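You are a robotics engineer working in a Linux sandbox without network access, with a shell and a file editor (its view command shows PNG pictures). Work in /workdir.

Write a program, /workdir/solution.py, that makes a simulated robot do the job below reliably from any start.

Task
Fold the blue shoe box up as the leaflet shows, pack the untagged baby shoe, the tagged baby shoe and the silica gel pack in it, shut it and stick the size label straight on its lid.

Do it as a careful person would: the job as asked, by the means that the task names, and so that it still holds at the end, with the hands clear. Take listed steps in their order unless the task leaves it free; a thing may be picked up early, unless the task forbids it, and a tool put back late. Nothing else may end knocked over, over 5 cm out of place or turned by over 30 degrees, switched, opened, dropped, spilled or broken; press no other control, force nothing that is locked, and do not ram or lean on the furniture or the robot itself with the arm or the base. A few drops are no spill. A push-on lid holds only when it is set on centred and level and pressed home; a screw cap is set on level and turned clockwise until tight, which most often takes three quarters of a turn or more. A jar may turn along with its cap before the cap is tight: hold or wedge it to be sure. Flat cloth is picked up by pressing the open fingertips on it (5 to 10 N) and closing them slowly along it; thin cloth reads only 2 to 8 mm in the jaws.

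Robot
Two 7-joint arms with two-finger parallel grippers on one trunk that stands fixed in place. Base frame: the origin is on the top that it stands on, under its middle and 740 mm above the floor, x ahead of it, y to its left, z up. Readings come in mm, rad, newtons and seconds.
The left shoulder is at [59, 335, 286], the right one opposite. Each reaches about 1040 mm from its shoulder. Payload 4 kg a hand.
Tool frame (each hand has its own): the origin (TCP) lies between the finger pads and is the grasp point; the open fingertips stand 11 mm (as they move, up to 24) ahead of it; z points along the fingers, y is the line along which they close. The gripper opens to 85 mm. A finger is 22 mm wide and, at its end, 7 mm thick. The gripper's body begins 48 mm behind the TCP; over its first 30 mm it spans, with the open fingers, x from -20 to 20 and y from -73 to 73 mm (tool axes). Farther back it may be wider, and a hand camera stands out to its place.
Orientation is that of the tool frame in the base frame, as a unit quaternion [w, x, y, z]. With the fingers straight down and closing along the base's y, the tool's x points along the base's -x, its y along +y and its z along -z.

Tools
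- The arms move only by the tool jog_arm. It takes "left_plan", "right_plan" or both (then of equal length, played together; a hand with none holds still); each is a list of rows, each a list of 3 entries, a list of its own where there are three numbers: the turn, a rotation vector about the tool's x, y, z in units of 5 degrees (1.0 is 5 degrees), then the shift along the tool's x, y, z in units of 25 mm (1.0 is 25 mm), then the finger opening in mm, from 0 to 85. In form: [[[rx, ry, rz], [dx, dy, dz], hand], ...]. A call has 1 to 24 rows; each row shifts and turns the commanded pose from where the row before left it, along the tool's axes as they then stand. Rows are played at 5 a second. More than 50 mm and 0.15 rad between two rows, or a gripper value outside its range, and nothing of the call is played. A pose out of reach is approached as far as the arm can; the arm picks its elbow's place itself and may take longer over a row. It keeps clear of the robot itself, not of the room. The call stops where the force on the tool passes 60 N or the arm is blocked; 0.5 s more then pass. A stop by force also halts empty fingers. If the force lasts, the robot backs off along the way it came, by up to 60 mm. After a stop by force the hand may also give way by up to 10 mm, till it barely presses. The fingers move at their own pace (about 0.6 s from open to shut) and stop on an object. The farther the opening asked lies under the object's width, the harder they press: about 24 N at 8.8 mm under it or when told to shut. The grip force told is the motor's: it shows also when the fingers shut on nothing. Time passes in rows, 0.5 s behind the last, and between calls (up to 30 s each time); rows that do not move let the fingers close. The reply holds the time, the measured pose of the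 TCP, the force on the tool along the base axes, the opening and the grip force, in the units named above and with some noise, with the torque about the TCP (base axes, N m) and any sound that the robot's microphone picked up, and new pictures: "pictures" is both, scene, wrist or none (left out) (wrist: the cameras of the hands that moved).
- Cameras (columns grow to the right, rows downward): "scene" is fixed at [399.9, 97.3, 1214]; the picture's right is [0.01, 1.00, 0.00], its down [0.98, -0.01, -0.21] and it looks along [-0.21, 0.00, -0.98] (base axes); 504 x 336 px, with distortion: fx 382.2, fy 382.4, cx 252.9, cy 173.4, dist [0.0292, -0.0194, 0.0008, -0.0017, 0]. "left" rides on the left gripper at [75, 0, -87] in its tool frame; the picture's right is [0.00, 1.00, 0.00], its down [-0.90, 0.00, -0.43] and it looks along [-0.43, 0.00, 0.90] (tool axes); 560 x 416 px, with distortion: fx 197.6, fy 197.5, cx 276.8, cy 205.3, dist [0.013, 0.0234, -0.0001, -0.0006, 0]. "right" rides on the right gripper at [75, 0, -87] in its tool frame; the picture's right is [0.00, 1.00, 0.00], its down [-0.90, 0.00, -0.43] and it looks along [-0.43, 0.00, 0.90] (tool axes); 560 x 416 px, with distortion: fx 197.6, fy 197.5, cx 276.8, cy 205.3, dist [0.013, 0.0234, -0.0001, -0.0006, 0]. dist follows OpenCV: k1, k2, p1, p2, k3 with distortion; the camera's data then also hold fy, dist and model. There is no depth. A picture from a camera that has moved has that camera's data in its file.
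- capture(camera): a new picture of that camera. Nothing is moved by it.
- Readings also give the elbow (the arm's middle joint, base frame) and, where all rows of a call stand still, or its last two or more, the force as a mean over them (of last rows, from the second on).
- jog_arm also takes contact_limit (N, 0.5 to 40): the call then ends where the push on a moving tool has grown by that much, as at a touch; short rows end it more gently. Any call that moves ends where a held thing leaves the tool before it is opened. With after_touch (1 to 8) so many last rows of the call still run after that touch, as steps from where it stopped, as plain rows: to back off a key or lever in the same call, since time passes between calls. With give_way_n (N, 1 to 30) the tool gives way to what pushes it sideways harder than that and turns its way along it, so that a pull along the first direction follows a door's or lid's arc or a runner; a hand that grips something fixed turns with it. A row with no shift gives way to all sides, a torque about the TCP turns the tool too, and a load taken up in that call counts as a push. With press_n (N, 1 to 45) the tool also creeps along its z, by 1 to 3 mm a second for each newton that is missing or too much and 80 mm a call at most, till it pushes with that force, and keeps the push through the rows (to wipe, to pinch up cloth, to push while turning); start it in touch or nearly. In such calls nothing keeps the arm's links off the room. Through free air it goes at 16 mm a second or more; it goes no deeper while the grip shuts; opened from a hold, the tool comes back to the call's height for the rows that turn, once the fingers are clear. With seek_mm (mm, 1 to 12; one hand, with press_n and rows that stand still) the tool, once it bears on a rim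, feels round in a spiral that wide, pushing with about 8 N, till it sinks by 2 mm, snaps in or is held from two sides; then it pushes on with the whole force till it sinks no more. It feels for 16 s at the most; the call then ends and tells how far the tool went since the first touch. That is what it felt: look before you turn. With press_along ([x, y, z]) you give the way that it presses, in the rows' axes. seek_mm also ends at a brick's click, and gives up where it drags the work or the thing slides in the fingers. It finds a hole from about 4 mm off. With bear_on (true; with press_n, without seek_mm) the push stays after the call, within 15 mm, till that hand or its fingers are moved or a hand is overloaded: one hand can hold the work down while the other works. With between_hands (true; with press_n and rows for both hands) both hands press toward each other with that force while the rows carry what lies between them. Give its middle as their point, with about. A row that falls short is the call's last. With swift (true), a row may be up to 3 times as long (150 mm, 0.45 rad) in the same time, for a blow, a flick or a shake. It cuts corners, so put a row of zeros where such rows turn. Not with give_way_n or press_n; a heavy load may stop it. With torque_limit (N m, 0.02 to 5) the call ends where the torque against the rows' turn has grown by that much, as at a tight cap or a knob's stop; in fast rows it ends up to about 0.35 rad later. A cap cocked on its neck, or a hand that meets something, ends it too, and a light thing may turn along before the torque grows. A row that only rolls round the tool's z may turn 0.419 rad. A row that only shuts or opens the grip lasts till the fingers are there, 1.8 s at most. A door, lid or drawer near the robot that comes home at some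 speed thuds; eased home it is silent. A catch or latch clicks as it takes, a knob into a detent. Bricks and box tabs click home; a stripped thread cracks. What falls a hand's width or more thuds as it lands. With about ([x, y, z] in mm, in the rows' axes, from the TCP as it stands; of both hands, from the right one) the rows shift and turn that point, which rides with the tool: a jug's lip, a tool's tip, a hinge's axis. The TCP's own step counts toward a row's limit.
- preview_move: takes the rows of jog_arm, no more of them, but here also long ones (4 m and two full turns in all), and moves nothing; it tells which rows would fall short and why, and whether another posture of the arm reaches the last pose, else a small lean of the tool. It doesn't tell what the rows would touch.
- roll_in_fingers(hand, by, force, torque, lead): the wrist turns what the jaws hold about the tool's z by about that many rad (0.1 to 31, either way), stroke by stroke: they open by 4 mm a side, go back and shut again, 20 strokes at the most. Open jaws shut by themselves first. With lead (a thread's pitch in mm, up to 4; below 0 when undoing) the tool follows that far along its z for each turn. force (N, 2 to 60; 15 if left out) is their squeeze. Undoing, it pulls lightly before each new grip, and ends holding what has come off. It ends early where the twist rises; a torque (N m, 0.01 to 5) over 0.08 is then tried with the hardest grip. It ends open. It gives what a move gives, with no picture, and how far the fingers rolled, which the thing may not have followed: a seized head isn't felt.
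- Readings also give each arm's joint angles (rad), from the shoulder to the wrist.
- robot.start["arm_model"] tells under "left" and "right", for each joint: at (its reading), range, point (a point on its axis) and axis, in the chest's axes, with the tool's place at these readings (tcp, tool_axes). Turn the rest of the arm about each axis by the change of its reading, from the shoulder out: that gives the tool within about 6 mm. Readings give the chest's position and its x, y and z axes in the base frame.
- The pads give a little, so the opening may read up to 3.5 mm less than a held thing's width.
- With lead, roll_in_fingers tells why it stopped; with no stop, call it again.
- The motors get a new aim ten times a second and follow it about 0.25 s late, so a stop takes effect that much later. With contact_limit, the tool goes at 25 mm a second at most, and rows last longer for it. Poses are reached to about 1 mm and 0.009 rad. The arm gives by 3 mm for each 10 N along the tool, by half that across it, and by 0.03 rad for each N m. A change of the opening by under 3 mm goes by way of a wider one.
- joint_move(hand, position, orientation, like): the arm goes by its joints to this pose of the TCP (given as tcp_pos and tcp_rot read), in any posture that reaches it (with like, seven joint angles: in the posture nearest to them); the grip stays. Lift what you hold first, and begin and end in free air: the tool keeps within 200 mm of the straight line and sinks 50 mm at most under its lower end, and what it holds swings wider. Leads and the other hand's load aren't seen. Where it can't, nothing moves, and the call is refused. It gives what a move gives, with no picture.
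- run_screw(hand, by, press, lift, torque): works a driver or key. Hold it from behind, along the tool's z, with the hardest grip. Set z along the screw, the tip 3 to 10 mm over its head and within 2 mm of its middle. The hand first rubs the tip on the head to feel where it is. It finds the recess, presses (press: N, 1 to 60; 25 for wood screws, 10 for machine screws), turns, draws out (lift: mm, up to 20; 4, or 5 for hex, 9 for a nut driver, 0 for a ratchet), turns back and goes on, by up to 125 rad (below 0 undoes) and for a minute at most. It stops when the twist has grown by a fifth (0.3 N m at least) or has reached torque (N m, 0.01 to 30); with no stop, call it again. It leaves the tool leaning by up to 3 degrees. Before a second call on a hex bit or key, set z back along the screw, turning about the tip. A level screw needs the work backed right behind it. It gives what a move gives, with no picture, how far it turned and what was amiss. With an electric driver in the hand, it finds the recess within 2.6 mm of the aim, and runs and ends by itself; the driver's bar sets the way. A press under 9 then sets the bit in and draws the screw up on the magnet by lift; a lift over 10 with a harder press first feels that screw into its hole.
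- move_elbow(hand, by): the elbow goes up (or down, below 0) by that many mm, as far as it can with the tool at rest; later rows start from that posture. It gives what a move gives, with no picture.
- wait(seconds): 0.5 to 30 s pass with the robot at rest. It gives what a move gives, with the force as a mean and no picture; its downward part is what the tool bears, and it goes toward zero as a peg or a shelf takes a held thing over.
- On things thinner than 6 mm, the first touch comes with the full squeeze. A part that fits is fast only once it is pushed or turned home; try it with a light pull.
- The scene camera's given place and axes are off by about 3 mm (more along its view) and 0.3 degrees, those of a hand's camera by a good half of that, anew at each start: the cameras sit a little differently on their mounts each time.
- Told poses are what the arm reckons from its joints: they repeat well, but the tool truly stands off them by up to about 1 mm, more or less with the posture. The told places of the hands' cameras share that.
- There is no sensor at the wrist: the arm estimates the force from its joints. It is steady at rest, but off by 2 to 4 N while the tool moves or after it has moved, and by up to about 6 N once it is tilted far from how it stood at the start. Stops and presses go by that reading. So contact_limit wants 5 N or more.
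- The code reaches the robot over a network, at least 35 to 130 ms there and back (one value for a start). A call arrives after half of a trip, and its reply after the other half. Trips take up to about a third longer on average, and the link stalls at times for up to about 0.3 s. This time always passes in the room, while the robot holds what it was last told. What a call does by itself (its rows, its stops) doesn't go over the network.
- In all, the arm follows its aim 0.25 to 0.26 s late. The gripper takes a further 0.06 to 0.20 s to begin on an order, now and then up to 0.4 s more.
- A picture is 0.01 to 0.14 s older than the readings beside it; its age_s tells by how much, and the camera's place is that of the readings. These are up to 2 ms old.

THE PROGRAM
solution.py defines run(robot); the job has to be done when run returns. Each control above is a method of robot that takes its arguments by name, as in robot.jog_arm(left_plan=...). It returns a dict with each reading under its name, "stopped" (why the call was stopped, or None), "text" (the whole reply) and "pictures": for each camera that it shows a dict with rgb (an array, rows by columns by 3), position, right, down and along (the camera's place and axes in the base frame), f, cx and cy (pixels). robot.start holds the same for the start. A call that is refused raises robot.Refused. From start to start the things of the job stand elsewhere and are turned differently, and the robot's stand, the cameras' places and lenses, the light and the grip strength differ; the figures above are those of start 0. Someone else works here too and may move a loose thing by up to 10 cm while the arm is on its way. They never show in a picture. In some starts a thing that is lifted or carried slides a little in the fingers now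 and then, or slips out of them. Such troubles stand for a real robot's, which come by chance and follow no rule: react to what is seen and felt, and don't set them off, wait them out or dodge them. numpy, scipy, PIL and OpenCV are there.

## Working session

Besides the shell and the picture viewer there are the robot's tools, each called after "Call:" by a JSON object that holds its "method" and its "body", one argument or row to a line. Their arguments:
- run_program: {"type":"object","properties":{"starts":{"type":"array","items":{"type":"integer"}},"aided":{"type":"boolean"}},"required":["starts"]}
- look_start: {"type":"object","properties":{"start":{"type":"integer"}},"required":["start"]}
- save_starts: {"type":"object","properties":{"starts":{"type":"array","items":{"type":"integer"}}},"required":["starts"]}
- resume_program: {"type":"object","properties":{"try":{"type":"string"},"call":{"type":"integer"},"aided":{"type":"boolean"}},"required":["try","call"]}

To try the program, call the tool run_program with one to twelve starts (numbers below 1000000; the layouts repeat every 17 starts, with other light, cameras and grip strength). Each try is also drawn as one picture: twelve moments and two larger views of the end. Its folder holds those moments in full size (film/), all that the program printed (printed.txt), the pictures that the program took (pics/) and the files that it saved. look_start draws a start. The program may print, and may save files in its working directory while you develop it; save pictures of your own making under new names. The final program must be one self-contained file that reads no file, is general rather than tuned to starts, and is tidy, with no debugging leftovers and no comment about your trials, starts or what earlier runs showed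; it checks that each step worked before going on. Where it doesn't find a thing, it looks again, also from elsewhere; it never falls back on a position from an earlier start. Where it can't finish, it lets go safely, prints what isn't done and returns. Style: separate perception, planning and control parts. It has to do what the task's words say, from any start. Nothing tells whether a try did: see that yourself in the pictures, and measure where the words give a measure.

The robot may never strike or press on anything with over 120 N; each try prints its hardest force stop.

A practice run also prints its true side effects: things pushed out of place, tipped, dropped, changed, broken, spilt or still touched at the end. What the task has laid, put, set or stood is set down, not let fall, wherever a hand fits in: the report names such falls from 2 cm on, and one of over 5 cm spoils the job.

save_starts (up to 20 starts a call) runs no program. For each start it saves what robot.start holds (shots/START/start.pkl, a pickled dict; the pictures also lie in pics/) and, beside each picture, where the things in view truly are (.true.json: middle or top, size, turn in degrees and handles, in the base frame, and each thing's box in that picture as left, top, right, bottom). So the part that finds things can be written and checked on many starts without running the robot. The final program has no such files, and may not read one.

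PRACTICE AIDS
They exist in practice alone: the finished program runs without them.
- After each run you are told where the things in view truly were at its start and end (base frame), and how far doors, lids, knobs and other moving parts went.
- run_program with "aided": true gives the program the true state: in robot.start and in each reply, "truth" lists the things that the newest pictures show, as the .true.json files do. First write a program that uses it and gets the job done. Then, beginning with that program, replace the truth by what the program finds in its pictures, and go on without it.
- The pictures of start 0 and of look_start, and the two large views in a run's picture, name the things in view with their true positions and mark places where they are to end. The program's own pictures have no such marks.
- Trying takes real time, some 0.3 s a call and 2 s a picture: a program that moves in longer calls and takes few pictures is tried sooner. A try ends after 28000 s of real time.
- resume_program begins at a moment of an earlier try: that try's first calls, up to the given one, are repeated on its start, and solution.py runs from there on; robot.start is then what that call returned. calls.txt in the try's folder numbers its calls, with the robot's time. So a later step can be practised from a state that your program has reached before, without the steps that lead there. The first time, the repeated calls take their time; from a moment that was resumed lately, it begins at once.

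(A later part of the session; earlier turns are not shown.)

```bash
cd /workdir; cat p/d3*; cat p/e_job*
```

```text
class Crew:
    """The two hands at a script: the one on the given side of the box works, the other one holds."""

    def __init__(self, cell, side, script):
        self.cell, self.arms, self.side, self.script = cell, cell.arms, side, script
        self.worker, self.holder = hand_on(cell.box, side), hand_on(cell.box, -side)

    def approach(self, work=None, hold=None):
        """Travel to these waypoints."""
        self.cell.travel({hand: self.cell.box.way(on_side(self.side, way))
                          for hand, way in ((self.worker, work), (self.holder, hold)) if way is not None})

    def move(self, ways, hand=None, **how):
        return self.arms.move(self.cell.box, {hand or self.worker: [on_side(self.side, way) for way in ways]}, **how)

    def work(self, *names, **how):
        return self.move([way for name in names for way in self.script.work[name]], **how)

    def hold(self, *names):
        self.move([way for name in names for way in self.script.hold[name]], self.holder)

    def regrip(self):
        """The holding hand opens a little and shuts again, so that what it holds can settle."""
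        way = self.arms.told[self.holder]
        self.arms.move(BASE, {self.holder: [way.opened(9), way.opened(0)]})

    def expect_card(self, what, hand=None, limits=(1.8, 6.5)):
        if not limits[0] < self.arms.width(hand or self.worker) < limits[1]:
            raise Trouble(f'{what} is not between the fingers')

    def lift_edge(self):
        """Feel for the panel's free edge, press against it and swing it up."""
        edge, box = self.script.edge, self.cell.box
        out = spin(box.yaw) @ (edge.out * (self.side, 1, 1))
        spot = box.place((edge.point + edge.out * edge.length) * (self.side, 1, 1))
        level = -4 if self.cell.table.inside(spot) < -30 else -0.7
        for squeeze in (5.2, 6.8, 8.4, 10.5):
            told = edge.length - 7
            self.move(edge.beside(level) + [edge.against(told, level)])
            for _ in range(4):
                felt = told + self.arms.lag(self.worker) @ out
                if felt - told > squeeze - 0.8:
                    break
                told = felt - squeeze - 0.5
                self.move([edge.against(told, level)])
            arc = edge.arc(felt, felt - told, level)
            self.move(arc[:6])
            if norm(self.arms.lag(self.worker)) > 2.5:
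                self.move(arc[6:])
                return
            self.move([edge.finger(edge.length + 9, 25, 6)])
        raise Trouble('the edge of a panel could not be lifted')


# ======================================================================================
# The job
# ======================================================================================

def with_retries(step, cell, *arguments, free=HANDS, tries=3):
    """Do a step; when it goes wrong, take the free hands back and begin it again."""
    for left in reversed(range(tries)):
        try:
            return step(cell, *arguments)
        except Trouble:
            if not left:
                raise
            cell.let_go(free)


def expect_fold(angles, crease, least, what):
    if angles[crease] < least:
        raise Trouble(f'{what} did not stay folded')


def push_blank(cell, path):
    """Press on the flat blank with both hands and slide them along the path. The blank follows most of the way."""
    arms, presses = cell.arms, pushers([cell.box] + path, cell.room())
    cell.travel({hand: cell.box.way(press['start'][0]) for hand, press in presses.items()})
    arms.move(cell.box, {hand: press['press'] for hand, press in presses.items()})
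    arms.move(BASE, {hand: [frame.way(press['press'][-1]) for frame in path] + [path[-1].way(way) for way in press['leave']]
                     for hand, press in presses.items()})
    cell.box = cell.box.toward(path[-1], 0.75)
    cell.look_at_box(slack=20)


def turn_blank(cell, pivot):
    for _ in range(12):
        if abs(wrap(cell.box.yaw - FACING)) < 12:
            return
        push_blank(cell, turning_path(cell.box, pivot)[:5])
    raise Trouble('the flat box could not be turned round')


def place_blank(cell):
    """Slide the flat blank to where both arms can fold it. Tells which side is to be folded first."""
    stretch, path, _ = choose_place([first_stretch(side) for side in (1, -1)], cell.box, {}, cell.table, staying(cell.things))
    goal = path[-1] if path else cell.box
    for _ in range(12):
        if cell.box.distance(goal) < 10:
            return stretch.side
        push_blank(cell, slide_path(cell.box, goal, box_cloud([{}]), cell.room())[1][:6])
    raise Trouble('the flat box could not be slid into reach')


def fold_front_wall(cell, side):
    crew = Crew(cell, side, front_wall_script())
    crew.approach(crew.script.edge.above(), crew.script.hold['start'][0])
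    angles = cell.look_at_box({'front': range(0, 91, 10)})
    crew.hold('press')
    if angles['front'] < 15:
        crew.lift_edge()
    cell.look_at_box({'front': range(0, 91, 10)})
    crew.work('fold')
    cell.arms.wait(12)
    crew.work('leave')
    crew.hold('leave')
    expect_fold(cell.look_at_box({'front': range(30, 111, 10)}), 'front', 72, 'the front wall')


def fold_back_wall(cell, side):
    """Raise the back wall by its ear on this side, and keep hold of the ear."""
    crew, ear = Crew(cell, side, back_wall_script()), ('back ear', side)
    crew.approach(crew.script.edge.above(), crew.script.hold['start'][0])
    angles = cell.look_at_box({ear: range(0, 61, 10)})
    crew.hold('press')
    if angles[ear] < 15:
        crew.lift_edge()
    crew.work('pinch')
    crew.expect_card("the back wall's ear")
    crew.work('raise')
    crew.expect_card("the back wall's ear", limits=(1.8, 12))
    crew.work('bear')
    crew.hold('leave')
    cell.folds.update({'back': 88, ear: 55})


def fold_ears(cell, side):
    front, back = ('front ear', side), ('back ear', side)
    crew = Crew(cell, side, ears_script(back_ear_out=cell.folds.get(back, 0) < 40))
    crew.approach(crew.script.work['start'][0])
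    cell.look_at_box()
    crew.work('back')
    cell.folds[back] = 85
    cell.look_at_box({back: range(0, 121, 10)})
    for low in (16, 24, 12):
        crew.move(ears_script(False, low).work['front'])
        cell.folds[front] = 55
        if cell.look_at_front_ear(crew.worker, side) > 42:
            break
    crew.work('squeeze', 'leave')
    cell.folds[front] = 80
    crew.approach(side_wall_script().edge.above())
    cell.look_at_front_ear(crew.worker, side, {back: range(0, 121, 10)})
    for ear in (front, back):
        expect_fold(cell.folds, ear, 55, 'an ear')


def raise_side_wall(cell, side):
    crew, outer, inner = Crew(cell, side, side_wall_script()), ('outer', side), ('inner', side)
    crew.approach(crew.script.edge.above())
    crew.lift_edge()
    crew.work('pinch')
    crew.expect_card('the side panel')
    crew.work('raise', 'let go')
    cell.folds.update({outer: 50, ('top', side): 30, inner: 30})
    expect_fold(cell.look_at_box({outer: range(0, 91, 10), inner: range(0, 91, 10)}), outer, 25, 'the side panel')


def latch_side_wall(cell, side):
    """Roll the inner wall in over the ears and press the wall down until its tabs click into the floor."""
    crew, arms = Crew(cell, side, side_wall_script()), cell.arms
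    clicks = arms.clicks

    def press(width, depth, regrip=False):
        with suppress(Blocked):
            crew.move(latch_press(width, depth))
            if regrip:
                crew.regrip()
        crew.move([wall_grip(36, width, rows=2)])

    for runs in (('tip in', 'straddle', 'roll'), ('flatten',)):
        crew.work(*runs)
        if norm(arms.force(crew.worker)) > 28:
            raise Trouble('the inner wall jammed')
    press(13.5, 16)
    for count, width in enumerate((9, 9, 8.2, 9.7, 8.6, 10.3, 7.6) * 2):
        if arms.clicks > clicks:
            press(10.5, 12.5)
            cell.folds.update(side_folded(side))
            return
        press(width, max(11, 13 - count), regrip=count % 3 == 2 and cell.folds.get(('outer', -side), 0) < 45)
    raise Trouble('the tabs of a side wall did not click home')


def fold_side(cell, side):
    worker = [hand_on(cell.box, side)]
    for step in (fold_ears, raise_side_wall):
        with_retries(step, cell, side, free=worker)
    latch_side_wall(cell, side)


def slide_box(cell, side, stretches):
    """Slide the box by the finished wall that the hand on this side holds. Tells the stretch chosen."""
    stretch, path, _ = choose_place(stretches, cell.box, cell.folds, cell.table, staying(cell.things))
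    if path:
        hand, held = hand_on(cell.box, side), on_side(side, wall_grip(58, 0, 0))
        cell.travel({other(hand): lookout(other(hand), PARKED)})
        cell.arms.move(BASE, {hand: [frame.way(held) for frame in path]})
        cell.box = path[-1]
    return stretch


def change_hold(cell, side):
    """The hand that folded this side takes the wall, and the other hand lets go of its ear."""
    crew, ear = Crew(cell, -side, back_wall_script()), ('back ear', -side)
    wall_hand = Crew(cell, side, None)
    wall_hand.move([wall_grip(40, 14, rows=2), wall_grip(58, 14, 0, rows=2), wall_grip(58, 0, 0, rows=3)])
    wall_hand.expect_card('the side wall', limits=(7.5, 12))
    crew.work('leave')
    cell.folds.update({**WALLS_UP, ear: 55})
    cell.look_at_box({ear: range(20, 91, 10)})
    slide_box(cell, side, [second_stretch(-side)])
    wall_hand.move([wall_grip(55, 0, 0, rows=2)])


def finish_folding(cell, side):
    """The hands let go of the box after the one on this side has slid it. Tells which side shuts the lid."""
    cell.folds.update(OPEN_BOX)
    crew = Crew(cell, side, None)
    Crew(cell, -side, None).move([wall_grip(36, 14, rows=2), wall_grip(60, 14, rows=2), wall_grip(60, 30, rows=2), wall_grip(140, 30)])
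    crew.move([wall_grip(58, 0, 0, rows=2)])
    cell.look_at_box()
    stretch = slide_box(cell, side, [last_stretch(each) for each in (1, -1)])
    crew.move([wall_grip(58, 30, 0, rows=3), wall_grip(140, 30, 0)])
    cell.view_box()
    cell.look_at_box({'lid': range(-35, 16, 5)})
    return stretch.side


def come_to(cell, name, plan_for):
    """Bring a hand over a thing, as planned for the place where it is then seen to be. Returns the plan."""
    for _ in range(4):
        before = cell.things[name]
        plan = plan_for(before)
        cell.travel_alone(plan.hand, before.way(plan.above()._replace(width=85)))
        if not cell.recognise(name, cell.eyes.view(plan.hand), before):
            cell.search(name)
        if before.distance(cell.things[name]) < 20:
            cell.travel_alone(plan.hand, cell.things[name].way(plan.above()))
            return plan
    raise Trouble(f'the {name} did not keep still')


def pick_up(cell, name, grasp_for):
    arms = cell.arms
    grasp = come_to(cell, name, grasp_for)
    hand, frame = grasp.hand, cell.things[name]
    arms.move(frame, {hand: [grasp.near()]})
    cell.expect_unmoved(name, hand)
    if arms.move(frame, {hand: [grasp.open.paced(10)]}, touch=12):
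        raise Trouble(f'the fingers met something on their way to the {name}')
    arms.move(frame, {hand: [grasp.shut._replace(rows=4), grasp.shut.shifted((0, 0, 30), step=15)]}, carrying=True)
    expect_held(arms, name, grasp)
    cell.loads[hand] = load_spheres(name, grasp.shut)
    return grasp


def carry_over_slot(cell, name, grasp, frame, gates=()):
    arms, hand = cell.arms, grasp.hand
    solids = cell.around(name) + TABLE_TOP, cell.arm(other(hand))
    arms.play({hand: carry(hand, arms.told[hand], arms.roll(hand), frame.way(grasp.over_slot(105)), gates, *solids,
                           cell.loads[hand])}, carrying=True)
    expect_held(arms, name, grasp)


def set_down(cell, grasp, frame, floor):
    arms, hand = cell.arms, grasp.hand
    arms.move(frame, {hand: [grasp.over_slot(88, step=15)]}, carrying=True)
    arms.move(frame, {hand: [grasp.over_slot(floor + 1, step=12)]}, touch=10, carrying=True)
    arms.move(frame, {hand: grasp.leave(arms.measured(hand).p[2] - grasp.shut.p[2])})
    del cell.loads[hand]


def set_aside(cell, name, busy):
    grasp = pick_up(cell, name, lambda frame: choose_spot(name, frame, busy, cell.around(name)))
    carry_over_slot(cell, name, grasp, BASE)
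    set_down(cell, grasp, BASE, 0)
    cell.things[name] = grasp.slot


def nudge_feeder(cell, azimuth):
    arms = cell.arms
    nudge = come_to(cell, LABEL, lambda frame: choose_nudge(frame, azimuth, cell.around(LABEL))[1])
    frame = cell.things[LABEL]
    cell.expect_unmoved(LABEL, nudge.hand)
    if arms.move(frame, {nudge.hand: [nudge.lower()]}, touch=10):
        raise Trouble('the fingers met something on their way to the feeder')
    arms.move(frame, {nudge.hand: nudge.push()})
    cell.things[LABEL] = frame.frame(nudge.shift())
    cell.recognise(LABEL, cell.eyes.view(nudge.hand), cell.things[LABEL])


def make_room(cell):
    """Move what would hinder the folding, and turn the blank round if its lid points away from the robot."""
    pivot, options, busy = choose_clearing(cell.box, cell.things, cell.table)
    for name, option in options.items():
        if option.action:
            with_retries(nudge_feeder, cell, option.action.azimuth)
        elif not option.frame:
            with_retries(set_aside, cell, name, busy, tries=5)
    if pivot is not None:
        with_retries(turn_blank, cell, pivot)


def pack(cell, name, toes, row):
    grasp = pick_up(cell, name, lambda frame: choose_grasp(name, frame, toes, row, cell.box, cell.around(name)))
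    carry_over_slot(cell, name, grasp, cell.box, gates=[cell.box.place((250 * side, -15, 0)) for side in (1, -1)])
    cell.look_at_box(cameras=[grasp.hand, 'scene'], slack=1)
    set_down(cell, grasp, cell.box, CARD)
    del cell.things[name]
    cell.packed[name] = grasp.slot


def expect_held(arms, name, grasp):
    width = arms.width(grasp.hand)
    if not (grasp.shut.width + 2 < width < grasp.shut.width + 10 if name == GEL else 4 < width < 14):
        raise Slipped(f'the {name} is not in the fingers')


def lid_slant(cell):
    """How the open lid leans, which is as usual unless its crease is seen to be bent."""
    return LID_OPEN + cell.folds['lid'] * (abs(cell.folds['lid']) > 5)


def fold_flap(cell, side):
    crew = Crew(cell, side, flap_script(lid_slant(cell)))
    crew.approach(crew.script.work['start'][0], crew.script.hold['start'][0])
    cell.look_at_box()
    crew.hold('pinch')
    crew.work('pinch')
    crew.expect_card("the lid's flap")
    crew.work('fold', 'leave')
    crew.hold('leave')
    cell.folds['flap'] = 55


def shut_lid(cell, side):
    """Both hands fold the wings and lower the lid; the hand on this side then tucks in the flap."""
    arms, script = cell.arms, wing_script(lid_slant(cell))
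    wings = [Crew(cell, each, script) for each in (side, -side)]

    def both(*names):
        arms.move(cell.box, {crew.worker: [on_side(crew.side, way) for name in names for way in script.work[name]] for crew in wings})

    cell.travel({crew.worker: cell.box.way(on_side(crew.side, script.work['start'][0])) for crew in wings})
    cell.look_at_box({'flap': range(0, 91, 10)})
    both('pinch')
    for crew in wings:
        crew.expect_card('a wing of the lid')
    both('fold', 'lower')
    wings[0].work('leave')
    lid = Crew(cell, side, lid_script())
    lid.work('start', 'take')
    wings[1].work('leave')
    cell.packed.clear()
    cell.folds.update({'lid': 46, 'flap': 57, ('wing', 1): 89, ('wing', -1): 89})
    backstop = choose_backstop(cell.box, cell.folds, side, cell.room())
    arms.move(cell.box, {lid.holder: backstop})
    for _ in range(3):
        lid.work('fold', 'lower', 'tuck')
        cell.folds.update({**SHUT_BOX, 'lid': 70, 'flap': 78})
        if cell.look_at_box({'flap': (35, 45, 55, 65, 100), 'lid': range(62, 83, 4)})['flap'] > 82:
            break
        lid.work('again')
    else:
        raise Trouble("the lid's flap did not go in behind the front wall")
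    lid.work('push', 'leave')
    arms.move(cell.box, {lid.holder: backstop[:-4:-1]})
    cell.view_box()
    cell.folds.update(SHUT_BOX)
    cell.look_at_box()
    lid.approach(lid.script.work['press'][-1])
    lid.work('press')
    cell.view_box()
    expect_fold(cell.look_at_box({'lid': range(40, 96, 5)}), 'lid', 87, 'the lid')


def peel_label(cell):
    """Take the label by its free edge and pull it off the feeder, gently enough to leave the feeder standing."""
    arms = cell.arms
    hold = come_to(cell, LABEL, lambda frame: choose_label_hold(frame, cell.box, cell.around(LABEL))[0])
    hand, frame = hold.hand, cell.things[LABEL]
    arms.move(frame, {hand: hold.take()[:1]})
    cell.expect_unmoved(LABEL, hand)
    arms.wait(0.5)
    at_rest, z, hardest = arms.force(hand)[2], 92, 0
    arms.move(frame, {hand: [*hold.take()[1:], hold.peeled(z)]})
    for count in range(200):
        arms.wait(1 if count < 20 or z > 92 else 4)
        pull = at_rest - arms.force(hand)[2]
        hardest = max(hardest, pull)
        if pull < 6.5:
            z += min(6, (8 - pull) / 2)
            arms.move(frame, {hand: [hold.peeled(z)]}, carrying=True)
        if z > 150 or z > 125 and hardest < 3.5:
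            break
    if hardest < 3.5 or z <= 150:
        raise Trouble('the label did not come off the feeder')
    arms.move(frame, {hand: [hold.lower_finger(-20, 185)]}, carrying=True)
    cell.loads[hand] = hold.load()
    return hold


def stick_label(cell, taken):
    arms, hand, presser = cell.arms, taken.hand, other(taken.hand)
    _, hold, place = choose_label_hold(cell.things[LABEL], cell.box, cell.around(LABEL), taken)
    for _ in range(3):
        frame = cell.box.frame(place)
        dabbing = choose_dabbing(hold, frame, cell.around())
        cell.travel({hand: frame.way(hold.over_lid()), presser: frame.way(dabbing.above()._replace(width=85))})
        cell.look_at_box(cameras=[presser, 'scene'])
        if frame.distance(cell.box.frame(place)) < 15:
            break
    slip = cell.look_at_label(hand, frame, hold)
    frame = cell.box.frame(place)
    held = frame.frame(slip.inverse())
    arms.move(held, {hand: [hold.over_lid()._replace(rows=2), *hold.lay()]})
    del cell.loads[hand]
    arms.move(frame, {presser: [dabbing.above()._replace(rows=3), *dabbing.pin()]})
    arms.move(held, {hand: hold.leave()})
    cell.travel({hand: lookout(hand, PARKED)})
    arms.move(frame, {presser: dabbing.dabs()})
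    cell.view_box()
    cell.look_at_box()
    found = fit(cell.eyes.views(HANDS), lid_label_model(LID_TOP), cell.box.frame(place), slack=10)
    if found.quality < 0.5 or abs(wrap(found.frame.yaw - frame.yaw)) > 8:
        raise Trouble('the label is not seen to lie straight on the lid')


class Job:
    """The steps in their order."""

    def __init__(self, robot):
        self.robot, self.cell = robot, Cell(robot)
        self.side = self.lid_side = self.toes = self.rows = None

    def steps(self):
        return [('find the things', self.find), ('put the blank in reach', self.place),
                ('fold up the front and back walls', self.long_walls), ('fold the first side wall', self.first_side),
                ('fold the second side wall', self.second_side), ('set the box ready for packing', self.make_ready),
                *((f'pack the {name}', lambda name=name: self.pack(name)) for name in (UNTAGGED, TAGGED, GEL)),
                ('shut the box', self.shut), ('stick the label on', self.label)]

    def find(self):
        self.cell.survey(self.robot.start['pictures'])

    def place(self):
        make_room(self.cell)
        self.side = with_retries(place_blank, self.cell)

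    def long_walls(self):
        with_retries(fold_front_wall, self.cell, self.side)
        with_retries(fold_back_wall, self.cell, -self.side)

    def first_side(self):
        fold_side(self.cell, self.side)

    def second_side(self):
        change_hold(self.cell, self.side)
        fold_side(self.cell, -self.side)

    def make_ready(self):
        self.lid_side = finish_folding(self.cell, self.side)
        self.toes, self.rows = choose_packing(self.cell.things, self.cell.box, self.cell.around)

    def pack(self, name):
        with_retries(pack, self.cell, name, self.toes, self.rows[name], tries=5)

    def shut(self):
        with_retries(fold_flap, self.cell, -self.lid_side)
        shut_lid(self.cell, self.lid_side)

    def label(self):
        stick_label(self.cell, with_retries(peel_label, self.cell))
        self.cell.travel({hand: lookout(hand, PARKED) for hand in HANDS})


def run(robot):
    job = Job(robot)
    steps = job.steps()
    for number, (_, step) in enumerate(steps):
        try:
            step()
        except (Trouble, robot.Refused) as trouble:
            job.cell.let_go()
            print(f'Stopped: {trouble}. Not done: {"; ".join(name for name, _ in steps[number:])}.')
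            return
    print('The box is folded, packed, shut and labelled.')
```

```bash
cd /workdir; cat p/a_*; cat p/c3*
```

```text
"""Fold the shoe box, pack two baby shoes and a silica gel pack in it, shut it and label it.

Parts: geometry and models, perception, planning, control, and the job itself.
Lengths are in mm, angles in degrees, forces in N.

The box's frame has its origin in the middle of the floor panel; u runs along the box, v toward the
lid. A side of the box is +1 or -1, the sign of u.
"""
import copy
import itertools
import math
import re
from contextlib import suppress
from typing import NamedTuple

import cv2
import numpy as np
from scipy import ndimage
from scipy.spatial import ConvexHull
from scipy.spatial.transform import Rotation

# ======================================================================================
# Geometry and models
# ======================================================================================

HANDS = ('left', 'right')
SHOULDER = {'left': np.array([59., 335., 286.]), 'right': np.array([59., -335., 286.])}
UPPER_ARM, FOREARM, WRIST_TO_TCP = 420.8, 314.4, 309.5
STAND_RODS = [(np.array(one, float), np.array(two, float), radius) for one, two, radius in (
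    ((60, 330, 0), (60, 330, 300), 48), ((60, -330, 0), (60, -330, 300), 48),
    ((0, 0, 0), (0, 0, 40), 50), ((0, 0, 100), (-125, 0, 600), 25))]
FRONT, BACK = -90, 90                      # azimuths in the box's frame


class Trouble(Exception):
    """A step did not work."""


class OutOfReach(Trouble):
    """An arm fell well short of a pose."""

    def __init__(self, hand):
        super().__init__(f'a pose was out of reach of the {hand} hand')
        self.hand = hand


class Blocked(Trouble):
    """A move was stopped by force."""


class Slipped(Trouble):
    """A carried thing has left the fingers."""


def vec(*values):
    return np.array(values, float)


def sin(angle):
    return math.sin(math.radians(angle))


def cos(angle):
    return math.cos(math.radians(angle))


def wrap(angle):
    return (angle + 180) % 360 - 180


def norm(vectors):
    return np.linalg.norm(vectors, axis=-1)


def by_cost(entry):
    return entry[0]


def other(hand):
    return 'left' if hand == 'right' else 'right'


def outward(side):
    """The azimuth that points away from the box on this side."""
    return 90 - 90 * side


def spin(angle):
    return np.array([[cos(angle), -sin(angle), 0], [sin(angle), cos(angle), 0], [0, 0, 1]])


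def lean(azimuth, angle):
    """The turn that tips the top of an upright thing toward the azimuth."""
    tip_over = np.array([[cos(angle), 0, sin(angle)], [0, 1, 0], [-sin(angle), 0, cos(angle)]])
    return spin(azimuth) @ tip_over @ spin(-azimuth)


def down(camera):
    """The tool's orientation with the fingers straight down and its camera toward this azimuth."""
    return spin(camera + 180) @ np.diag([-1., 1., -1.])


def fingertip(width):
    """How far the fingertips stand ahead of the TCP at this opening."""
    return 11.2 + 0.963 * (math.sqrt(56.7 ** 2 - (width / 2 - 5.5) ** 2) - 43)


class Way(NamedTuple):
    """A waypoint: pose of the TCP and opening, reached in at least `rows` rows of at most `step` mm."""
    p: np.ndarray
    R: np.ndarray
    width: float
    step: float = 45
    rows: int = 1

    def opened(self, width, rows=3):
        return Way(self.p, self.R, width, self.step, rows)

    def drawn_back(self, distance, step=45):
        return Way(self.p - self.R[:, 2] * distance, self.R, self.width, step)

    def shifted(self, shift, step=45):
        return Way(self.p + np.asarray(shift, float), self.R, self.width, step)

    def turned(self, turn, about):
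        return Way(about + turn @ (self.p - about), turn @ self.R, self.width)

    def apart(self, way):
        """The distance between two poses; a turn counts by how far it moves a point 100 mm from its axis."""
        return norm(self.p - way.p) + 100 * Rotation.from_matrix(self.R.T @ way.R).magnitude()

    def paced(self, step):
        return self._replace(step=step)


def stacked(ways):
    return np.array([way.p for way in ways]), np.array([way.R for way in ways])


def tcp_at(point, R, width, **pace):
    return Way(vec(*point), R, width, **pace)


def tips_at(point, R, width, finger=0, **pace):
    """Put the point between the fingertips, or on the pad of one finger (+1, -1: the tool's y)."""
    return Way(vec(*point) - R @ vec(0, finger * width / 2, fingertip(width)), R, width, **pace)


class Frame(NamedTuple):
    """Where a thing stands on the table."""
    x: float
    y: float
    yaw: float

    @property
    def origin(self):
        return vec(self.x, self.y, 0)

    def place(self, points):
        return np.asarray(points, float) @ spin(self.yaw).T + self.origin

    def local(self, points):
        return (np.asarray(points, float) - self.origin) @ spin(self.yaw)

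    def way(self, way):
        return way._replace(p=self.place(way.p), R=spin(self.yaw) @ way.R)

    def frame(self, inner):
        return Frame(*self.place(inner.origin)[:2], wrap(self.yaw + inner.yaw))

    def inverse(self):
        return Frame(*self.local(np.zeros(3))[:2], -self.yaw)

    def toward(self, goal, share):
        return Frame(self.x + (goal.x - self.x) * share, self.y + (goal.y - self.y) * share,
                     self.yaw + wrap(goal.yaw - self.yaw) * share)

    def distance(self, goal):
        """About how far the ends of the box move between the two."""
        return math.hypot(goal.x - self.x, goal.y - self.y) + 2.5 * abs(wrap(goal.yaw - self.yaw))


BASE = Frame(0, 0, 0)


def _box_panels():
    """name: (parent, a point on its crease, direction away from the crease, outline when flat)."""
    def band(near, far, half):
        return [(half, near), (half, far), (-half, far), (-half, near)]

    panels = {
        'floor': (None, None, None, band(-66.5, 66.5, 108)),
        'front': ('floor', (0, -66.5), FRONT, band(-66.5, -141.5, 105)),
        'back': ('floor', (0, 66.5), BACK, band(66.5, 142, 105)),
        'lid': ('back', (0, 142), BACK, band(142, 271, 97)),
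        'flap': ('lid', (0, 271), BACK, band(271, 340.3, 93)),
    }
    ear = [(105, 69), (168, 69), (168, 123), (143, 137.5), (105, 139.5)]
    for side in (1, -1):
        for name, parent, crease, outline in (
                ('front ear', 'front', 105, [(u, -v) for u, v in ear]),
                ('back ear', 'back', 105, ear),
                ('wing', 'lid', 97, [(97, 143), (130, 156), (146, 173), (164, 199), (164, 242), (97, 266)]),
                ('outer', 'floor', 108, [(108, -68), (183, -68), (183, 68), (108, 68)]),
                ('top', ('outer', side), 183, [(183, -65), (190, -65), (190, 65), (183, 65)]),
                ('inner', ('top', side), 190, [(190, -63.5), (264, -61), (264, 61), (190, 63.5)])):
            panels[name, side] = (parent, (crease * side, 0), outward(side), [(u * side, v) for u, v in outline])
    return panels


PANELS = _box_panels()
CARD = 3.


def panel_poses(folds):
    """Turn and shift of each panel from its flat place, for these crease angles."""
    poses = {'floor': (np.eye(3), np.zeros(3))}
    for name, (parent, crease, azimuth, _) in PANELS.items():
        if parent is not None:
            turn, crease = lean(azimuth, -folds.get(name, 0)), vec(*crease, CARD / 2)
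            R, shift = poses[parent]
            poses[name] = (R @ turn, R @ (crease - turn @ crease) + shift)
    return poses


def panel_outlines(folds, level=CARD / 2):
    """The outline of each panel in the box's frame, at this level within the card."""
    return {name: np.array([(u, v, level) for u, v in PANELS[name][3]]) @ R.T + shift
            for name, (R, shift) in panel_poses(folds).items()}


def side_folded(side):
    return {(name, side): 90 for name in ('front ear', 'back ear', 'outer', 'top', 'inner')}


WALLS_UP = {'front': 86, 'back': 85}
OPEN_BOX = {'front': 88, 'back': 85, **side_folded(1), **side_folded(-1)}
SHUT_BOX = {**OPEN_BOX, 'front': 89, 'back': 88, 'lid': 93, 'flap': 87, ('wing', 1): 89, ('wing', -1): 89}

UNTAGGED, TAGGED, GEL, LABEL = 'untagged shoe', 'tagged shoe', 'silica gel pack', 'size label'
SHOE_SIZE, GEL_SIZE, FEEDER_SIZE = (54, 135, 62), (40, 30, 25), (120, 118, 75)
LABEL_SIZE, LABEL_HEIGHT = (102, 92), 75
FEEDER_BEHIND = 37                          # the feeder's middle lies this far behind the label's


def thing_blocks(name):
    """Middle and size of the blocks that a thing fills, in its own frame."""
    if name == LABEL:
        return [((0, FEEDER_BEHIND, FEEDER_SIZE[2] / 2), FEEDER_SIZE), ((0, 0, LABEL_HEIGHT), (*LABEL_SIZE, 4))]
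    size = GEL_SIZE if name == GEL else SHOE_SIZE
    return [((0, 0, size[2] / 2), size)]


def hand_spheres(width):
    """Middles (tool frame) and radii of spheres that cover a hand and its wrist."""
    half, tip = width / 2, fingertip(width)
    spheres = [(0, 0, -72, 28), (0, 0, -112, 42), (0, 0, -155, 47), (0, 0, -205, 47), (0, 0, -255, 47),
               (0, 0, -WRIST_TO_TCP, 55), (82, 0, -97, 27), (-40, 0, -102, 24)]
    for s in (1, -1):
        spheres += [(0, s * (half + 3), tip - 10, 11), (0, s * (half + 5), tip - 28, 12),
                    (0, s * (half + 16), tip - 48, 17), (0, s * (44 + half / 4), -62, 20), (58, s * 22, -155, 29)]
    spheres = np.array(spheres, float)
    return spheres[:, :3], spheres[:, 3]


def hand_cloud(ways):
    """The spheres of a hand at all these waypoints."""
    middles, radii = [], []
    for way in ways:
        middle, radius = hand_spheres(way.width)
        middles.append(middle @ way.R.T + way.p)
        radii.append(radius)
    return np.vstack(middles), np.concatenate(radii)


def wrist_and_forearm(hand, p, R):
    """The wrist as seen from the shoulder, and the way the forearm points with the elbow up. Works on stacks of poses."""
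    wrist = p - WRIST_TO_TCP * R[..., 2] - SHOULDER[hand]
    distance = norm(wrist)[..., None]
    along = wrist / distance
    cone = np.arccos(np.clip((FOREARM ** 2 + distance ** 2 - UPPER_ARM ** 2) / (2 * FOREARM * distance), -1, 1))
    up = vec(0, 0, 1) - along * along[..., 2:]
    return wrist, along * np.cos(cone) - up / norm(up)[..., None] * np.sin(cone)


def arm_cloud(hand, ways):
    """The spheres of a hand and its forearm at all these waypoints."""
    (middles, radii), (wrist, forearm) = hand_cloud(ways), wrist_and_forearm(hand, *stacked(ways))
    more = np.vstack([SHOULDER[hand] + wrist - forearm * back for back in (75, 150, 225, 300)])
    return np.vstack([middles, more]), np.append(radii, np.full(len(more), 48))


def whole_arm(hand, way, elbow=None):
    """Spheres round a whole arm. Where the elbow's place is only reckoned, they are larger toward it."""
    (middles, radii), (wrist, forearm) = hand_cloud([way]), wrist_and_forearm(hand, way.p, way.R)
    doubt, elbow = (30, wrist - forearm * FOREARM) if elbow is None else (5, elbow - SHOULDER[hand])
    shares = vec(0.25, 0.5, 0.75, 1)[:, None]
    more = SHOULDER[hand] + np.vstack([wrist + (elbow - wrist) * shares, elbow * shares])
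    return np.vstack([middles, more]), np.concatenate([radii, *[48 + doubt * shares[:, 0]] * 2])


def elbow_lean(hand, p, R):
    """How far the elbow stands out from over the shoulder toward the wrist. Near zero, the first joints may wind up."""
    wrist, forearm = wrist_and_forearm(hand, p, R)
    return ((wrist - forearm * FOREARM)[..., :2] * wrist[..., :2]).sum(-1) / norm(wrist[..., :2])


def arm_posture(hand, p, R):
    """Wrist distance from the shoulder, least bend of the wrist, and roll of the last joint.

    The roll is 0 where the camera faces the way the forearm points.
    """
    wrist, forearm = wrist_and_forearm(hand, p, R)
    distance = norm(wrist)
    to_hand, to_forearm = (np.arccos(np.clip((wrist * axis).sum(-1) / distance, -1, 1)) for axis in (R[..., 2], forearm))
    roll = np.arctan2((forearm * R[..., 1]).sum(-1), (forearm * R[..., 0]).sum(-1))
    return distance, np.degrees(to_hand - to_forearm), np.degrees(roll)


def reach_margin(hand, p, R):
    """Roughly how many mm the poses lie inside what the arm reaches."""
    distance, bend, _ = arm_posture(hand, p, R)
    return np.minimum(np.minimum(distance - 255, 712 - distance), 4 * (110 - bend))


def straight(start, goal):
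    """Waypoints, one to a row, on the straight way between two."""
    turn = Rotation.from_matrix(start.R.T @ goal.R).as_rotvec()
    rows = max(goal.rows, math.ceil(norm(goal.p - start.p) / goal.step), math.ceil(norm(turn) / 0.14))
    return [Way(start.p + (goal.p - start.p) * share, start.R @ Rotation.from_rotvec(turn * share).as_matrix(),
                goal.width) for share in np.arange(1, rows + 1) / rows]


def in_rows(start, ways):
    rows = []
    for way in ways:
        rows += straight(rows[-1] if rows else start, way)
    return rows


# ======================================================================================
# Planning: where the box stands for each stretch of the job
# ======================================================================================

def hand_on(frame, side):
    return 'left' if side * sin(frame.yaw) > 0 else 'right'


def short(wanted, margin):
    return max(0., wanted - margin)


def lack(weight, wanted, margin):
    return weight * short(wanted, margin) if margin > -25 else math.inf


def arm_margin(hand, p, R):
    """How well an arm reaches all these poses, the last joint's range included."""
    return min(reach_margin(hand, p, R).min(), 2 * (172 - np.abs(arm_posture(hand, p, R)[2]).max()))


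def awkwardness(hand, ways, solids, clear=12):
    """A cost for waypoints near the limits of the arm or near solids."""
    return short(25, arm_margin(hand, *stacked(ways))) + 3 * short(clear, solids.clearance(*hand_cloud(ways)))


class Stretch:
    """What some scripts need of the box's place: reach, room, and the table under the points they press on."""

    def __init__(self, side, scripts, states, feet):
        self.side, self.feet = side, vec(*((u * side, v, 0) for u, v in feet))
        ways = {1: [], -1: []}
        for worker, script in scripts:
            for own, run in zip((1, -1), script.ways()):
                ways[own * worker] += [on_side(worker, way) for way in (in_rows(run[0], run) if run else [])]
        self.poses = {own: stacked(run) for own, run in ways.items()}
        self.hands = thinned(*hand_cloud(ways[1] + ways[-1]))
        self.box = box_cloud(states)

    def costs(self, frame, table):
        """What the table and the robot itself make a place cost, the cheapest to reckon first."""
        yield lack(2, 30, table.inside(frame.place(self.feet)).min())
        for own, (p, R) in self.poses.items():
            margin = arm_margin(hand_on(frame, own), frame.place(p), spin(frame.yaw) @ R)
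            yield lack(1, 25, margin) + 3 * short(-9, margin)
        yield self.crowding(frame, STAND, self.box[self.box[:, 2] > 10])
        yield self.crowding(frame, Solids(clutter=table), self.box)

    def crowding(self, frame, solids, box):
        gaps = solids.clearance(frame.place(box)), solids.clearance(frame.place(self.hands[0]), self.hands[1])
        return lack(3, 20, gaps[0]) + lack(3, 15, gaps[1]) + 5 * short(0, min(gaps))


def first_stretch(side):
    return Stretch(side, [(side, front_wall_script()), (-side, back_wall_script()), (side, ears_script(True)),
                          (side, side_wall_script())],
                   [{'front': 86, 'back': angle} for angle in (0, 8, 16, 25, 40, 60, 85)],
                   [(-22, 10), (WALL_MIDDLE, -5), (-180, 90), (250, 35)])


def second_stretch(side):
    holding = Script({'hold': [wall_grip(z, 30, 0) for z in (55, 130)]})
    return Stretch(side, [(side, ears_script(False)), (side, side_wall_script()), (-side, holding)],
                   [{**WALLS_UP, **side_folded(-side)}], [(WALL_MIDDLE, -5), (-WALL_MIDDLE, -5), (250, 35)])


def last_stretch(side):
    inside = Script({'in': [tips_at((u, 0, 40), down(OUT), 22) for u in (-70, 70)]})
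    return Stretch(side, [(side, lid_script()), (-side, flap_script()), (side, wing_script()), (-side, wing_script()),
                          (side, inside), (-side, inside)], [OPEN_BOX], [(108, -40), (-108, -40)])


def frames_along(corners):
    path = []
    for one, two in zip(corners, corners[1:]):
        steps = math.ceil(one.distance(two) / 20)
        path += [one.toward(two, (i + 1) / steps) for i in range(steps)]
    return path


def slide_path(start, goal, cloud, room):
    """How much room is missing on the roomiest of a few ways to slide the box, and its frames."""
    wanted = min(15, room.clearance(start.place(cloud)) - 2)
    best = (math.inf, None)
    for corners in ((start, goal), (start, goal._replace(yaw=start.yaw), goal), (start, start._replace(x=goal.x), goal),
                    (start, start._replace(y=goal.y), goal), (start, start._replace(yaw=goal.yaw), goal)):
        path = frames_along(corners)
        missing = short(wanted, min((room.clearance(frame.place(cloud)) for frame in path), default=wanted))
        best = min(best, (missing, path), key=by_cost)
        if missing == 0:
            break
    return best


class Placing(NamedTuple):
    """A stretch, the frames through which the box is slid for it, and what is done with each thing beforehand."""
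    stretch: Stretch
    path: list
    options: dict


class Option(NamedTuple):
    """A thing is left, or moved by some action. Its frame is then this one, or None if it is set aside."""
    effort: float
    frame: object
    action: object = None


def staying(things):
    return {name: [Option(0, frame)] for name, frame in things.items()}


def room_amid(things, table):
    return sum((thing_solids(name, frame) for name, frame in things.items() if frame), Solids(clutter=table))


def choose_place(stretches, box, folds, table, options):
    """The best placing for one of the stretches, given the options for each thing on the table."""
    def cost_of(stretch, place, name, option):
        return option.effort + (stretch.crowding(place, thing_solids(name, option.frame), stretch.box) if option.frame else 0)

    cloud = box_cloud([folds])
    places = [box] + [Frame(x, y, wrap(10 * round(box.yaw / 10) + turn)) for x in range(250, 640, 15)
                      for y in range(-400, 401, 25) for turn in range(-60, 61, 10)]
    least, best = 1000, None
    for place, stretch in itertools.product(sorted(places, key=box.distance), stretches):
        cost, chosen = box.distance(place) / 25 + 10 * (place is not box), {}
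        for more in stretch.costs(place, table):
            cost += more
            if cost >= least:
                break
        for name, each in options.items():
            if cost < least:
                more, chosen[name] = min(((cost_of(stretch, place, name, option), option) for option in each), key=by_cost)
                cost += more
        if cost < least:
            room = room_amid({name: option.frame for name, option in chosen.items()}, table)
            missing, path = slide_path(box, place, cloud, room)
            if missing < 12 and cost + 3 * missing < least:
                least, best = cost + 3 * missing, Placing(stretch, path, chosen)
    if best is None:
        raise Trouble('there is no place where both arms can work on the box')
    return best


BLANK_MIDDLE, BLANK_RADIUS = Frame(0, 63, 0), 292       # the circle round the flat blank
FACING = 90                                             # the box's yaw with its lid toward the robot


def faces_away(box):
    return abs(wrap(box.yaw - FACING)) > 75


def choose_pivot(box, table, things):
    """The point about which the blank is best turned round."""
    def cost(point):
        gaps = {name: thing_solids(name, frame).clearance(point[None]) for name, frame in things.items()}
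        return (norm(point - box.frame(BLANK_MIDDLE).origin) / 25 + short(150, table.inside(point))
                + 3 * short(BLANK_RADIUS + 15, min(gaps.pop(LABEL), table.to_clutter(point[None])[0]))
                + sum(min(30, 3 * short(BLANK_RADIUS + 15, gap)) for gap in gaps.values()))

    return min((vec(x, y, 0) for x in range(220, 460, 10) for y in range(-350, 351, 10)), key=cost)


def turning_path(box, pivot):
    """The frames through which the blank's middle is brought to the pivot and its lid turned toward the robot."""
    middle = box.frame(BLANK_MIDDLE)
    path = frames_along((middle, Frame(*pivot[:2], box.yaw), Frame(*pivot[:2], FACING)))
    return [frame.frame(BLANK_MIDDLE.inverse()) for frame in path]


def pushers(path, room):
    """For each hand, the waypoints (box's frame) with which the flat blank is best pressed and slid along a path."""
    def ranked(hand, side):
        choices = []
        for (u, v), camera, tilt in itertools.product(((140, 10), (90, 20), (30, 20), (70, 105), (60, 200)),
                                                      (FRONT, OUT, BACK), (0, 15, -15, 28, -28)):
            R = lean(FRONT, tilt) @ down(camera)
            press = {name: [on_side(side, way) for way in run] for name, run in pressing((u, v), R, 3 - tip_corner(R)).items()}
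            low = [frame.way(press['press'][-1]) for frame in path]
            ways = low + [frame.way(press['start'][0]) for frame in (path[0], path[-1])]
            cost = (140 - u) / 20 + abs(tilt) / 3 + abs(camera - FRONT) / 60 + awkwardness(hand, ways, room + STAND, 15) \
                + short(25, room.clutter.inside(stacked(low)[0]).min())
            choices.append((cost, press))
        return sorted(choices, key=by_cost)[:15]

    def cost(pair):
        ends = [[frame.way(press['press'][-1]) for _, press in pair] for frame in (path[0], path[-1])]
        gap = min(gap_between({'left': [left], 'right': [right]}) for left, right in ends)
        crossed = max(right.p[1] - left.p[1] for left, right in ends)
        return (pair[0][0] + pair[1][0] + 1.5 * short(60, gap) + 2 * short(20, gap) + short(crossed, -40) / 3
                + short(260, norm(ends[0][0].p - ends[0][1].p)) / 12)

    pairs = [pair for side in (1, -1) for pair in itertools.product(ranked('left', side), ranked('right', -side))]
    return dict(zip(HANDS, (press for _, press in min(pairs, key=cost))))
```

```bash
cd /workdir; ls runs | tail -20; ls runs/062* | head -30; cat build.py; grep -n "TROUBLE" runs/062*/*/log.txt | cut -c1-250
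```

```text
061_start25
061_start27
061_start28
061_start30
061_start34
061_start37
061_start43
061_start49
062_start18
062_start22
062_start23
062_start25
062_start27
062_start28
062_start29
062_start30
062_start31
062_start37
062_start43
062_start49
runs/062_start18:
calls.txt
film
film.png
log.txt
looks.z
pics
printed.txt
solution.py
state0.z
state1.z
state2.z

runs/062_start22:
calls.txt
film
film.png
log.txt
looks.z
pics
printed.txt
solution.py
state0.z
state1.z
state10.z
state11.z
state2.z
state3.z
state4.z
state5.z
import sys,os,base64,pickle,zlib,argparse
a=argparse.ArgumentParser(); a.add_argument('--final',action='store_true'); a.add_argument('--assist',action='store_true'); a.add_argument('--noretry',action='store_true')
a.add_argument('--run'); a.add_argument('--first',type=int,default=0); a.add_argument('--last',type=int,default=10); a.add_argument('--extra'); a.add_argument('--out',default='solution.py'); a=a.parse_args()
src=''.join(open('/workdir/p/'+f).read().strip('\n')+'\n\n\n' for f in sorted(os.listdir('/workdir/p')) if f.endswith('.py')).rstrip('\n')+'\n'
if not a.final:
    st=None
    if a.run:
        z=open(f'/workdir/runs/{a.run}/state{a.first}.z','rb').read(); st=base64.b64encode(z).decode(); print('resume',a.run,'call',pickle.loads(zlib.decompress(z))['n'])
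    src+=f'\nASSIST={a.assist}; RETRY={not a.noretry}; FIRST={a.first}; LAST={a.last}; STATE={st!r}\n'+open('/workdir/dev/addon.py').read()+(open(a.extra).read() if a.extra else '')
compile(src,'s','exec'); open('/workdir/'+a.out,'w').write(src); print(len(src.split('\n')),'lines')grep: runs/062*/*/log.txt: No such file or directory
```

```bash
cd /workdir; for s in 30 37 43; do echo "--- $s"; sed -n '/== 10/,$p' runs/062_start$s/log.txt | grep -v "peel_label" | cut -c1-330 | head -24; done; grep -l preview runs/*/calls.txt | head; grep -rn "preview" dev/*.py *.py | cut -c1-150 | head
```

```text
--- 30
== 10 stick the label on call 277 t558
  PLAN choose_label_hold (LabelHold(hand='left', camera=0, tilt=45), LabelHold(hand='left', camera=0, tilt=35), Frame(x=np.float64(20.0), y=np.float64(5.684341886080802e-14), yaw=np.float64(0.0))) 0s
 278 t564 come_to> 19 l [290. 118. 163.] r76 r [ 330. -560.  330.] r-5
  SEE#100 size label True (array([193.9, 123.7,  86.2]), array([ 1.8, -0.8, -0.8])) ([193.0, 122.0, 75.0], 87.0, 0)
 280 t565 come_to> 1 l [290. 117. 163.] r76 r [ 330. -560.  330.] r-5
  NEAR#101 size label q0.73 n108 [ 0.3 -0.8 -0. ] [-1.8  0.7  0.8]
  PLAN choose_label_hold (LabelHold(hand='left', camera=0, tilt=45), LabelHold(hand='left', camera=0, tilt=35), Frame(x=np.float64(20.0), y=np.float64(5.684341886080802e-14), yaw=np.float64(0.0))) 0s
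   ! 336 ['right hand out of reach, approached as far as the arm can: row 2 (row 2: the arm would meet the other arm; short by 16.0 mm and 0.105 rad)']
 336 t647 stick_label> 31 r [ 289. -124.  306.] r67
 337 t649 stick_label> 6 l [ 328. -100.  178.] r123
   ! 338 ['right hand out of reach, approached as far as the arm can: row 1 (row 1: the arm would meet the other arm; short by 16.0 mm and 0.087 rad)']
 338 t650 stick_label> 5 r [ 285. -119.  304.] r67
 343 t658 stick_label> 4 l [ 328. -100.  178.] r122
   ! 345 ['right hand out of reach, approached as far as the arm can: row 4 (row 4: the arm would meet the other arm; short by 10.0 mm and 0.07 rad)']
 345 t665 stick_label> 38 r [ 299. -136.  441.] r87
  TROUBLE OutOfReach('a pose was out of reach of the right hand') ['label', 'stick_label', 'travel', '_travel', '<lambda>', '_', 'play']
  state#102 {'ri': 96, 'rfe': 90, 'li': 95, 'flap': 86, 'lid': 93, 'rt': 84, 'ro': 90, 'lo': 90, 'rw': 89, 'lt': 85, 'front': 89, 'back': 88}
 349 t672 let_go 13 l e[ 0.6  1.4 -0.3] F[-1. -1. -2.] w54.0 r130
--- 37
== 10 stick the label on call 235 t506
  PLAN choose_label_hold (LabelHold(hand='left', camera=0, tilt=45), LabelHold(hand='left', camera=0, tilt=35), Frame(x=np.float64(19.99999999999997), y=np.float64(0.0), yaw=np.float64(0.0))) 0s
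 236 t511 come_to> 14 l [263.  99. 163.] r64 r [ 330. -560.  330.] r14
  SEE#80 size label True (array([186. , 157.2,  52.6]), array([ 0.8, -0.7, -0.4])) ([185.0, 157.0, 75.0], 53.0, 0)
 238 t513 come_to> 1 l [263.  99. 163.] r63 r [ 330. -560.  330.] r14
  NEAR#81 size label q0.80 n126 [ 0.5 -1.   0.1] [-0.8  0.7  0.4]
  PLAN choose_label_hold (LabelHold(hand='left', camera=0, tilt=45), LabelHold(hand='left', camera=0, tilt=35), Frame(x=np.float64(19.99999999999997), y=np.float64(0.0), yaw=np.float64(0.0))) 0s
 308 t660 stick_label> 7 l [330. -99. 178.] r114
   ! 310 ['right hand out of reach, approached as far as the arm can: row 2 (row 2: the arm would meet the other arm; short by 4.0 mm and 0.017 rad)']
 310 t667 stick_label> 38 r [ 316. -162.  440.] r85
 311 t667 stick_label> 1 l [330. -99. 178.] r114
   ! 312 ['right hand out of reach, approached as far as the arm can: row 6 (row 6: the arm would meet the other arm; short by 30.0 mm and 0.087 rad)']
 312 t669 stick_label> 8 r [ 226. -149.  312.] r96
 317 t680 stick_label> 4 l [330. -99. 178.] r120
   ! 319 ['right hand out of reach, approached as far as the arm can: row 4 (row 4: the arm would meet the other arm; short by 19.0 mm and 0.122 rad)']
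 319 t687 stick_label> 38 r [ 306. -142.  439.] r87
  TROUBLE OutOfReach('a pose was out of reach of the right hand') ['label', 'stick_label', 'travel', '_travel', '<lambda>', '_', 'play']
  state#82 {'lt': 84, 'back': 87, 'li': 96, 'rfe': 90, 'front': 89, 'rw': 89, 'lo': 90, 'flap': 84, 'lid': 95, 'ri': 95, 'ro': 90, 'rt': 85}
 323 t694 let_go 14 l e[ 0.  -0.1 -1. ] F[0. 2. 0.] w54.0 r129
--- 43
== 10 stick the label on call 219 t466
  PLAN choose_label_hold (LabelHold(hand='left', camera=0, tilt=45), LabelHold(hand='left', camera=0, tilt=45), Frame(x=np.float64(20.0), y=np.float64(0.0), yaw=np.float64(0.0))) 0s
 220 t471 come_to> 15 l [266.  48. 163.] r71 r [ 330. -560.  330.] r-37
  SEE#77 size label True (array([185. , 101.4,  56.4]), array([-1.1,  0.5, -0.6])) ([186.0, 102.0, 75.0], 57.0, 0)
 222 t472 come_to> 1 l [265.  48. 163.] r71 r [ 330. -560.  330.] r-37
  NEAR#78 size label q0.74 n128 [ 0.5 -1.2 -0.3] [ 1.1 -0.5  0.6]
  PLAN choose_label_hold (LabelHold(hand='left', camera=0, tilt=45), LabelHold(hand='left', camera=0, tilt=45), Frame(x=np.float64(20.0), y=np.float64(0.0), yaw=np.float64(0.0))) 0s
 288 t584 stick_label> 6 l [330. -97. 175.] r117
   ! 290 ['right hand out of reach, approached as far as the arm can: row 5 (row 5: the arm would meet the other arm; short by 12.0 mm and 0.087 rad)']
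 290 t591 stick_label> 39 r [ 295. -135.  438.] r75
 291 t592 stick_label> 1 l [330. -97. 175.] r117
   ! 292 ['right hand out of reach, approached as far as the arm can: row 1 (row 1: the arm would meet the other arm; short by 35.0 mm and 0.122 rad)']
 292 t593 stick_label> 6 r [ 295. -135.  438.] r75
 297 t603 stick_label> 4 l [330. -97. 175.] r123
 299 t612 stick_label> 39 r [200. -57. 259.] r82
  LOOK#79 stick_label moved[1.6 0.9 0.2] err[ 0.6 -0.1  0.2] q0.99 n410 0.4s front=91/90 back=89/87 lid=95/95 flap=86/85 rfe=87/90 rbe=87/90 rw=89/89 ro=90/90 rt=91/85 ri=90/95 lfe=90/- lbe=90/- lw=89/- lo=90/90 lt=90/80 li=90/100 
  HELD#81 [ 0.3 -2.   0.3] q0.68 n78 56.37334210705636 (array([ 1.4, -4. , -0.1]), [296.0, -102.0, 134.0], 57)
 305 t620 stick_label 28 l e[ 0.7 -1.1  1.2] F[-1.  0. -1.] w0.5 r117
 306 t622 stick_label 11 r e[0.4 0.4 3.1] F[-1.  0.  6.] w0.0 r70
 308 t628 stick_label 25 l e[ 0.1 -1.   1.5] F[ 0. -0. -2.] w7.7 r123
 309 t633 stick_label> 17 l [330. 560. 330.] r-16
 314 t656 stick_label 103 r e[-0.6  1.8  1.1] F[-0. -3. -3.] w0.0 r83
 315 t660 view_box> 17 l [293.  40. 241.] r-52 r [ 356. -274.  241.] r76
  LOOK#83 stick_label moved[-1.6 -1.6  0.1] err[-0.9 -0.7  0.3] q0.98 n386 0.5s front=90/90 back=86/87 lid=91/95 flap=87/85 rfe=90/90 rbe=90/90 rw=89/88 ro=89/90 rt=89/85 ri=90/96 lfe=90/- lbe=90/- lw=89/89 lo=89/90 lt=89/79 li=90/100 
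runs/003_start14/calls.txt
runs/009_start7/calls.txt
```

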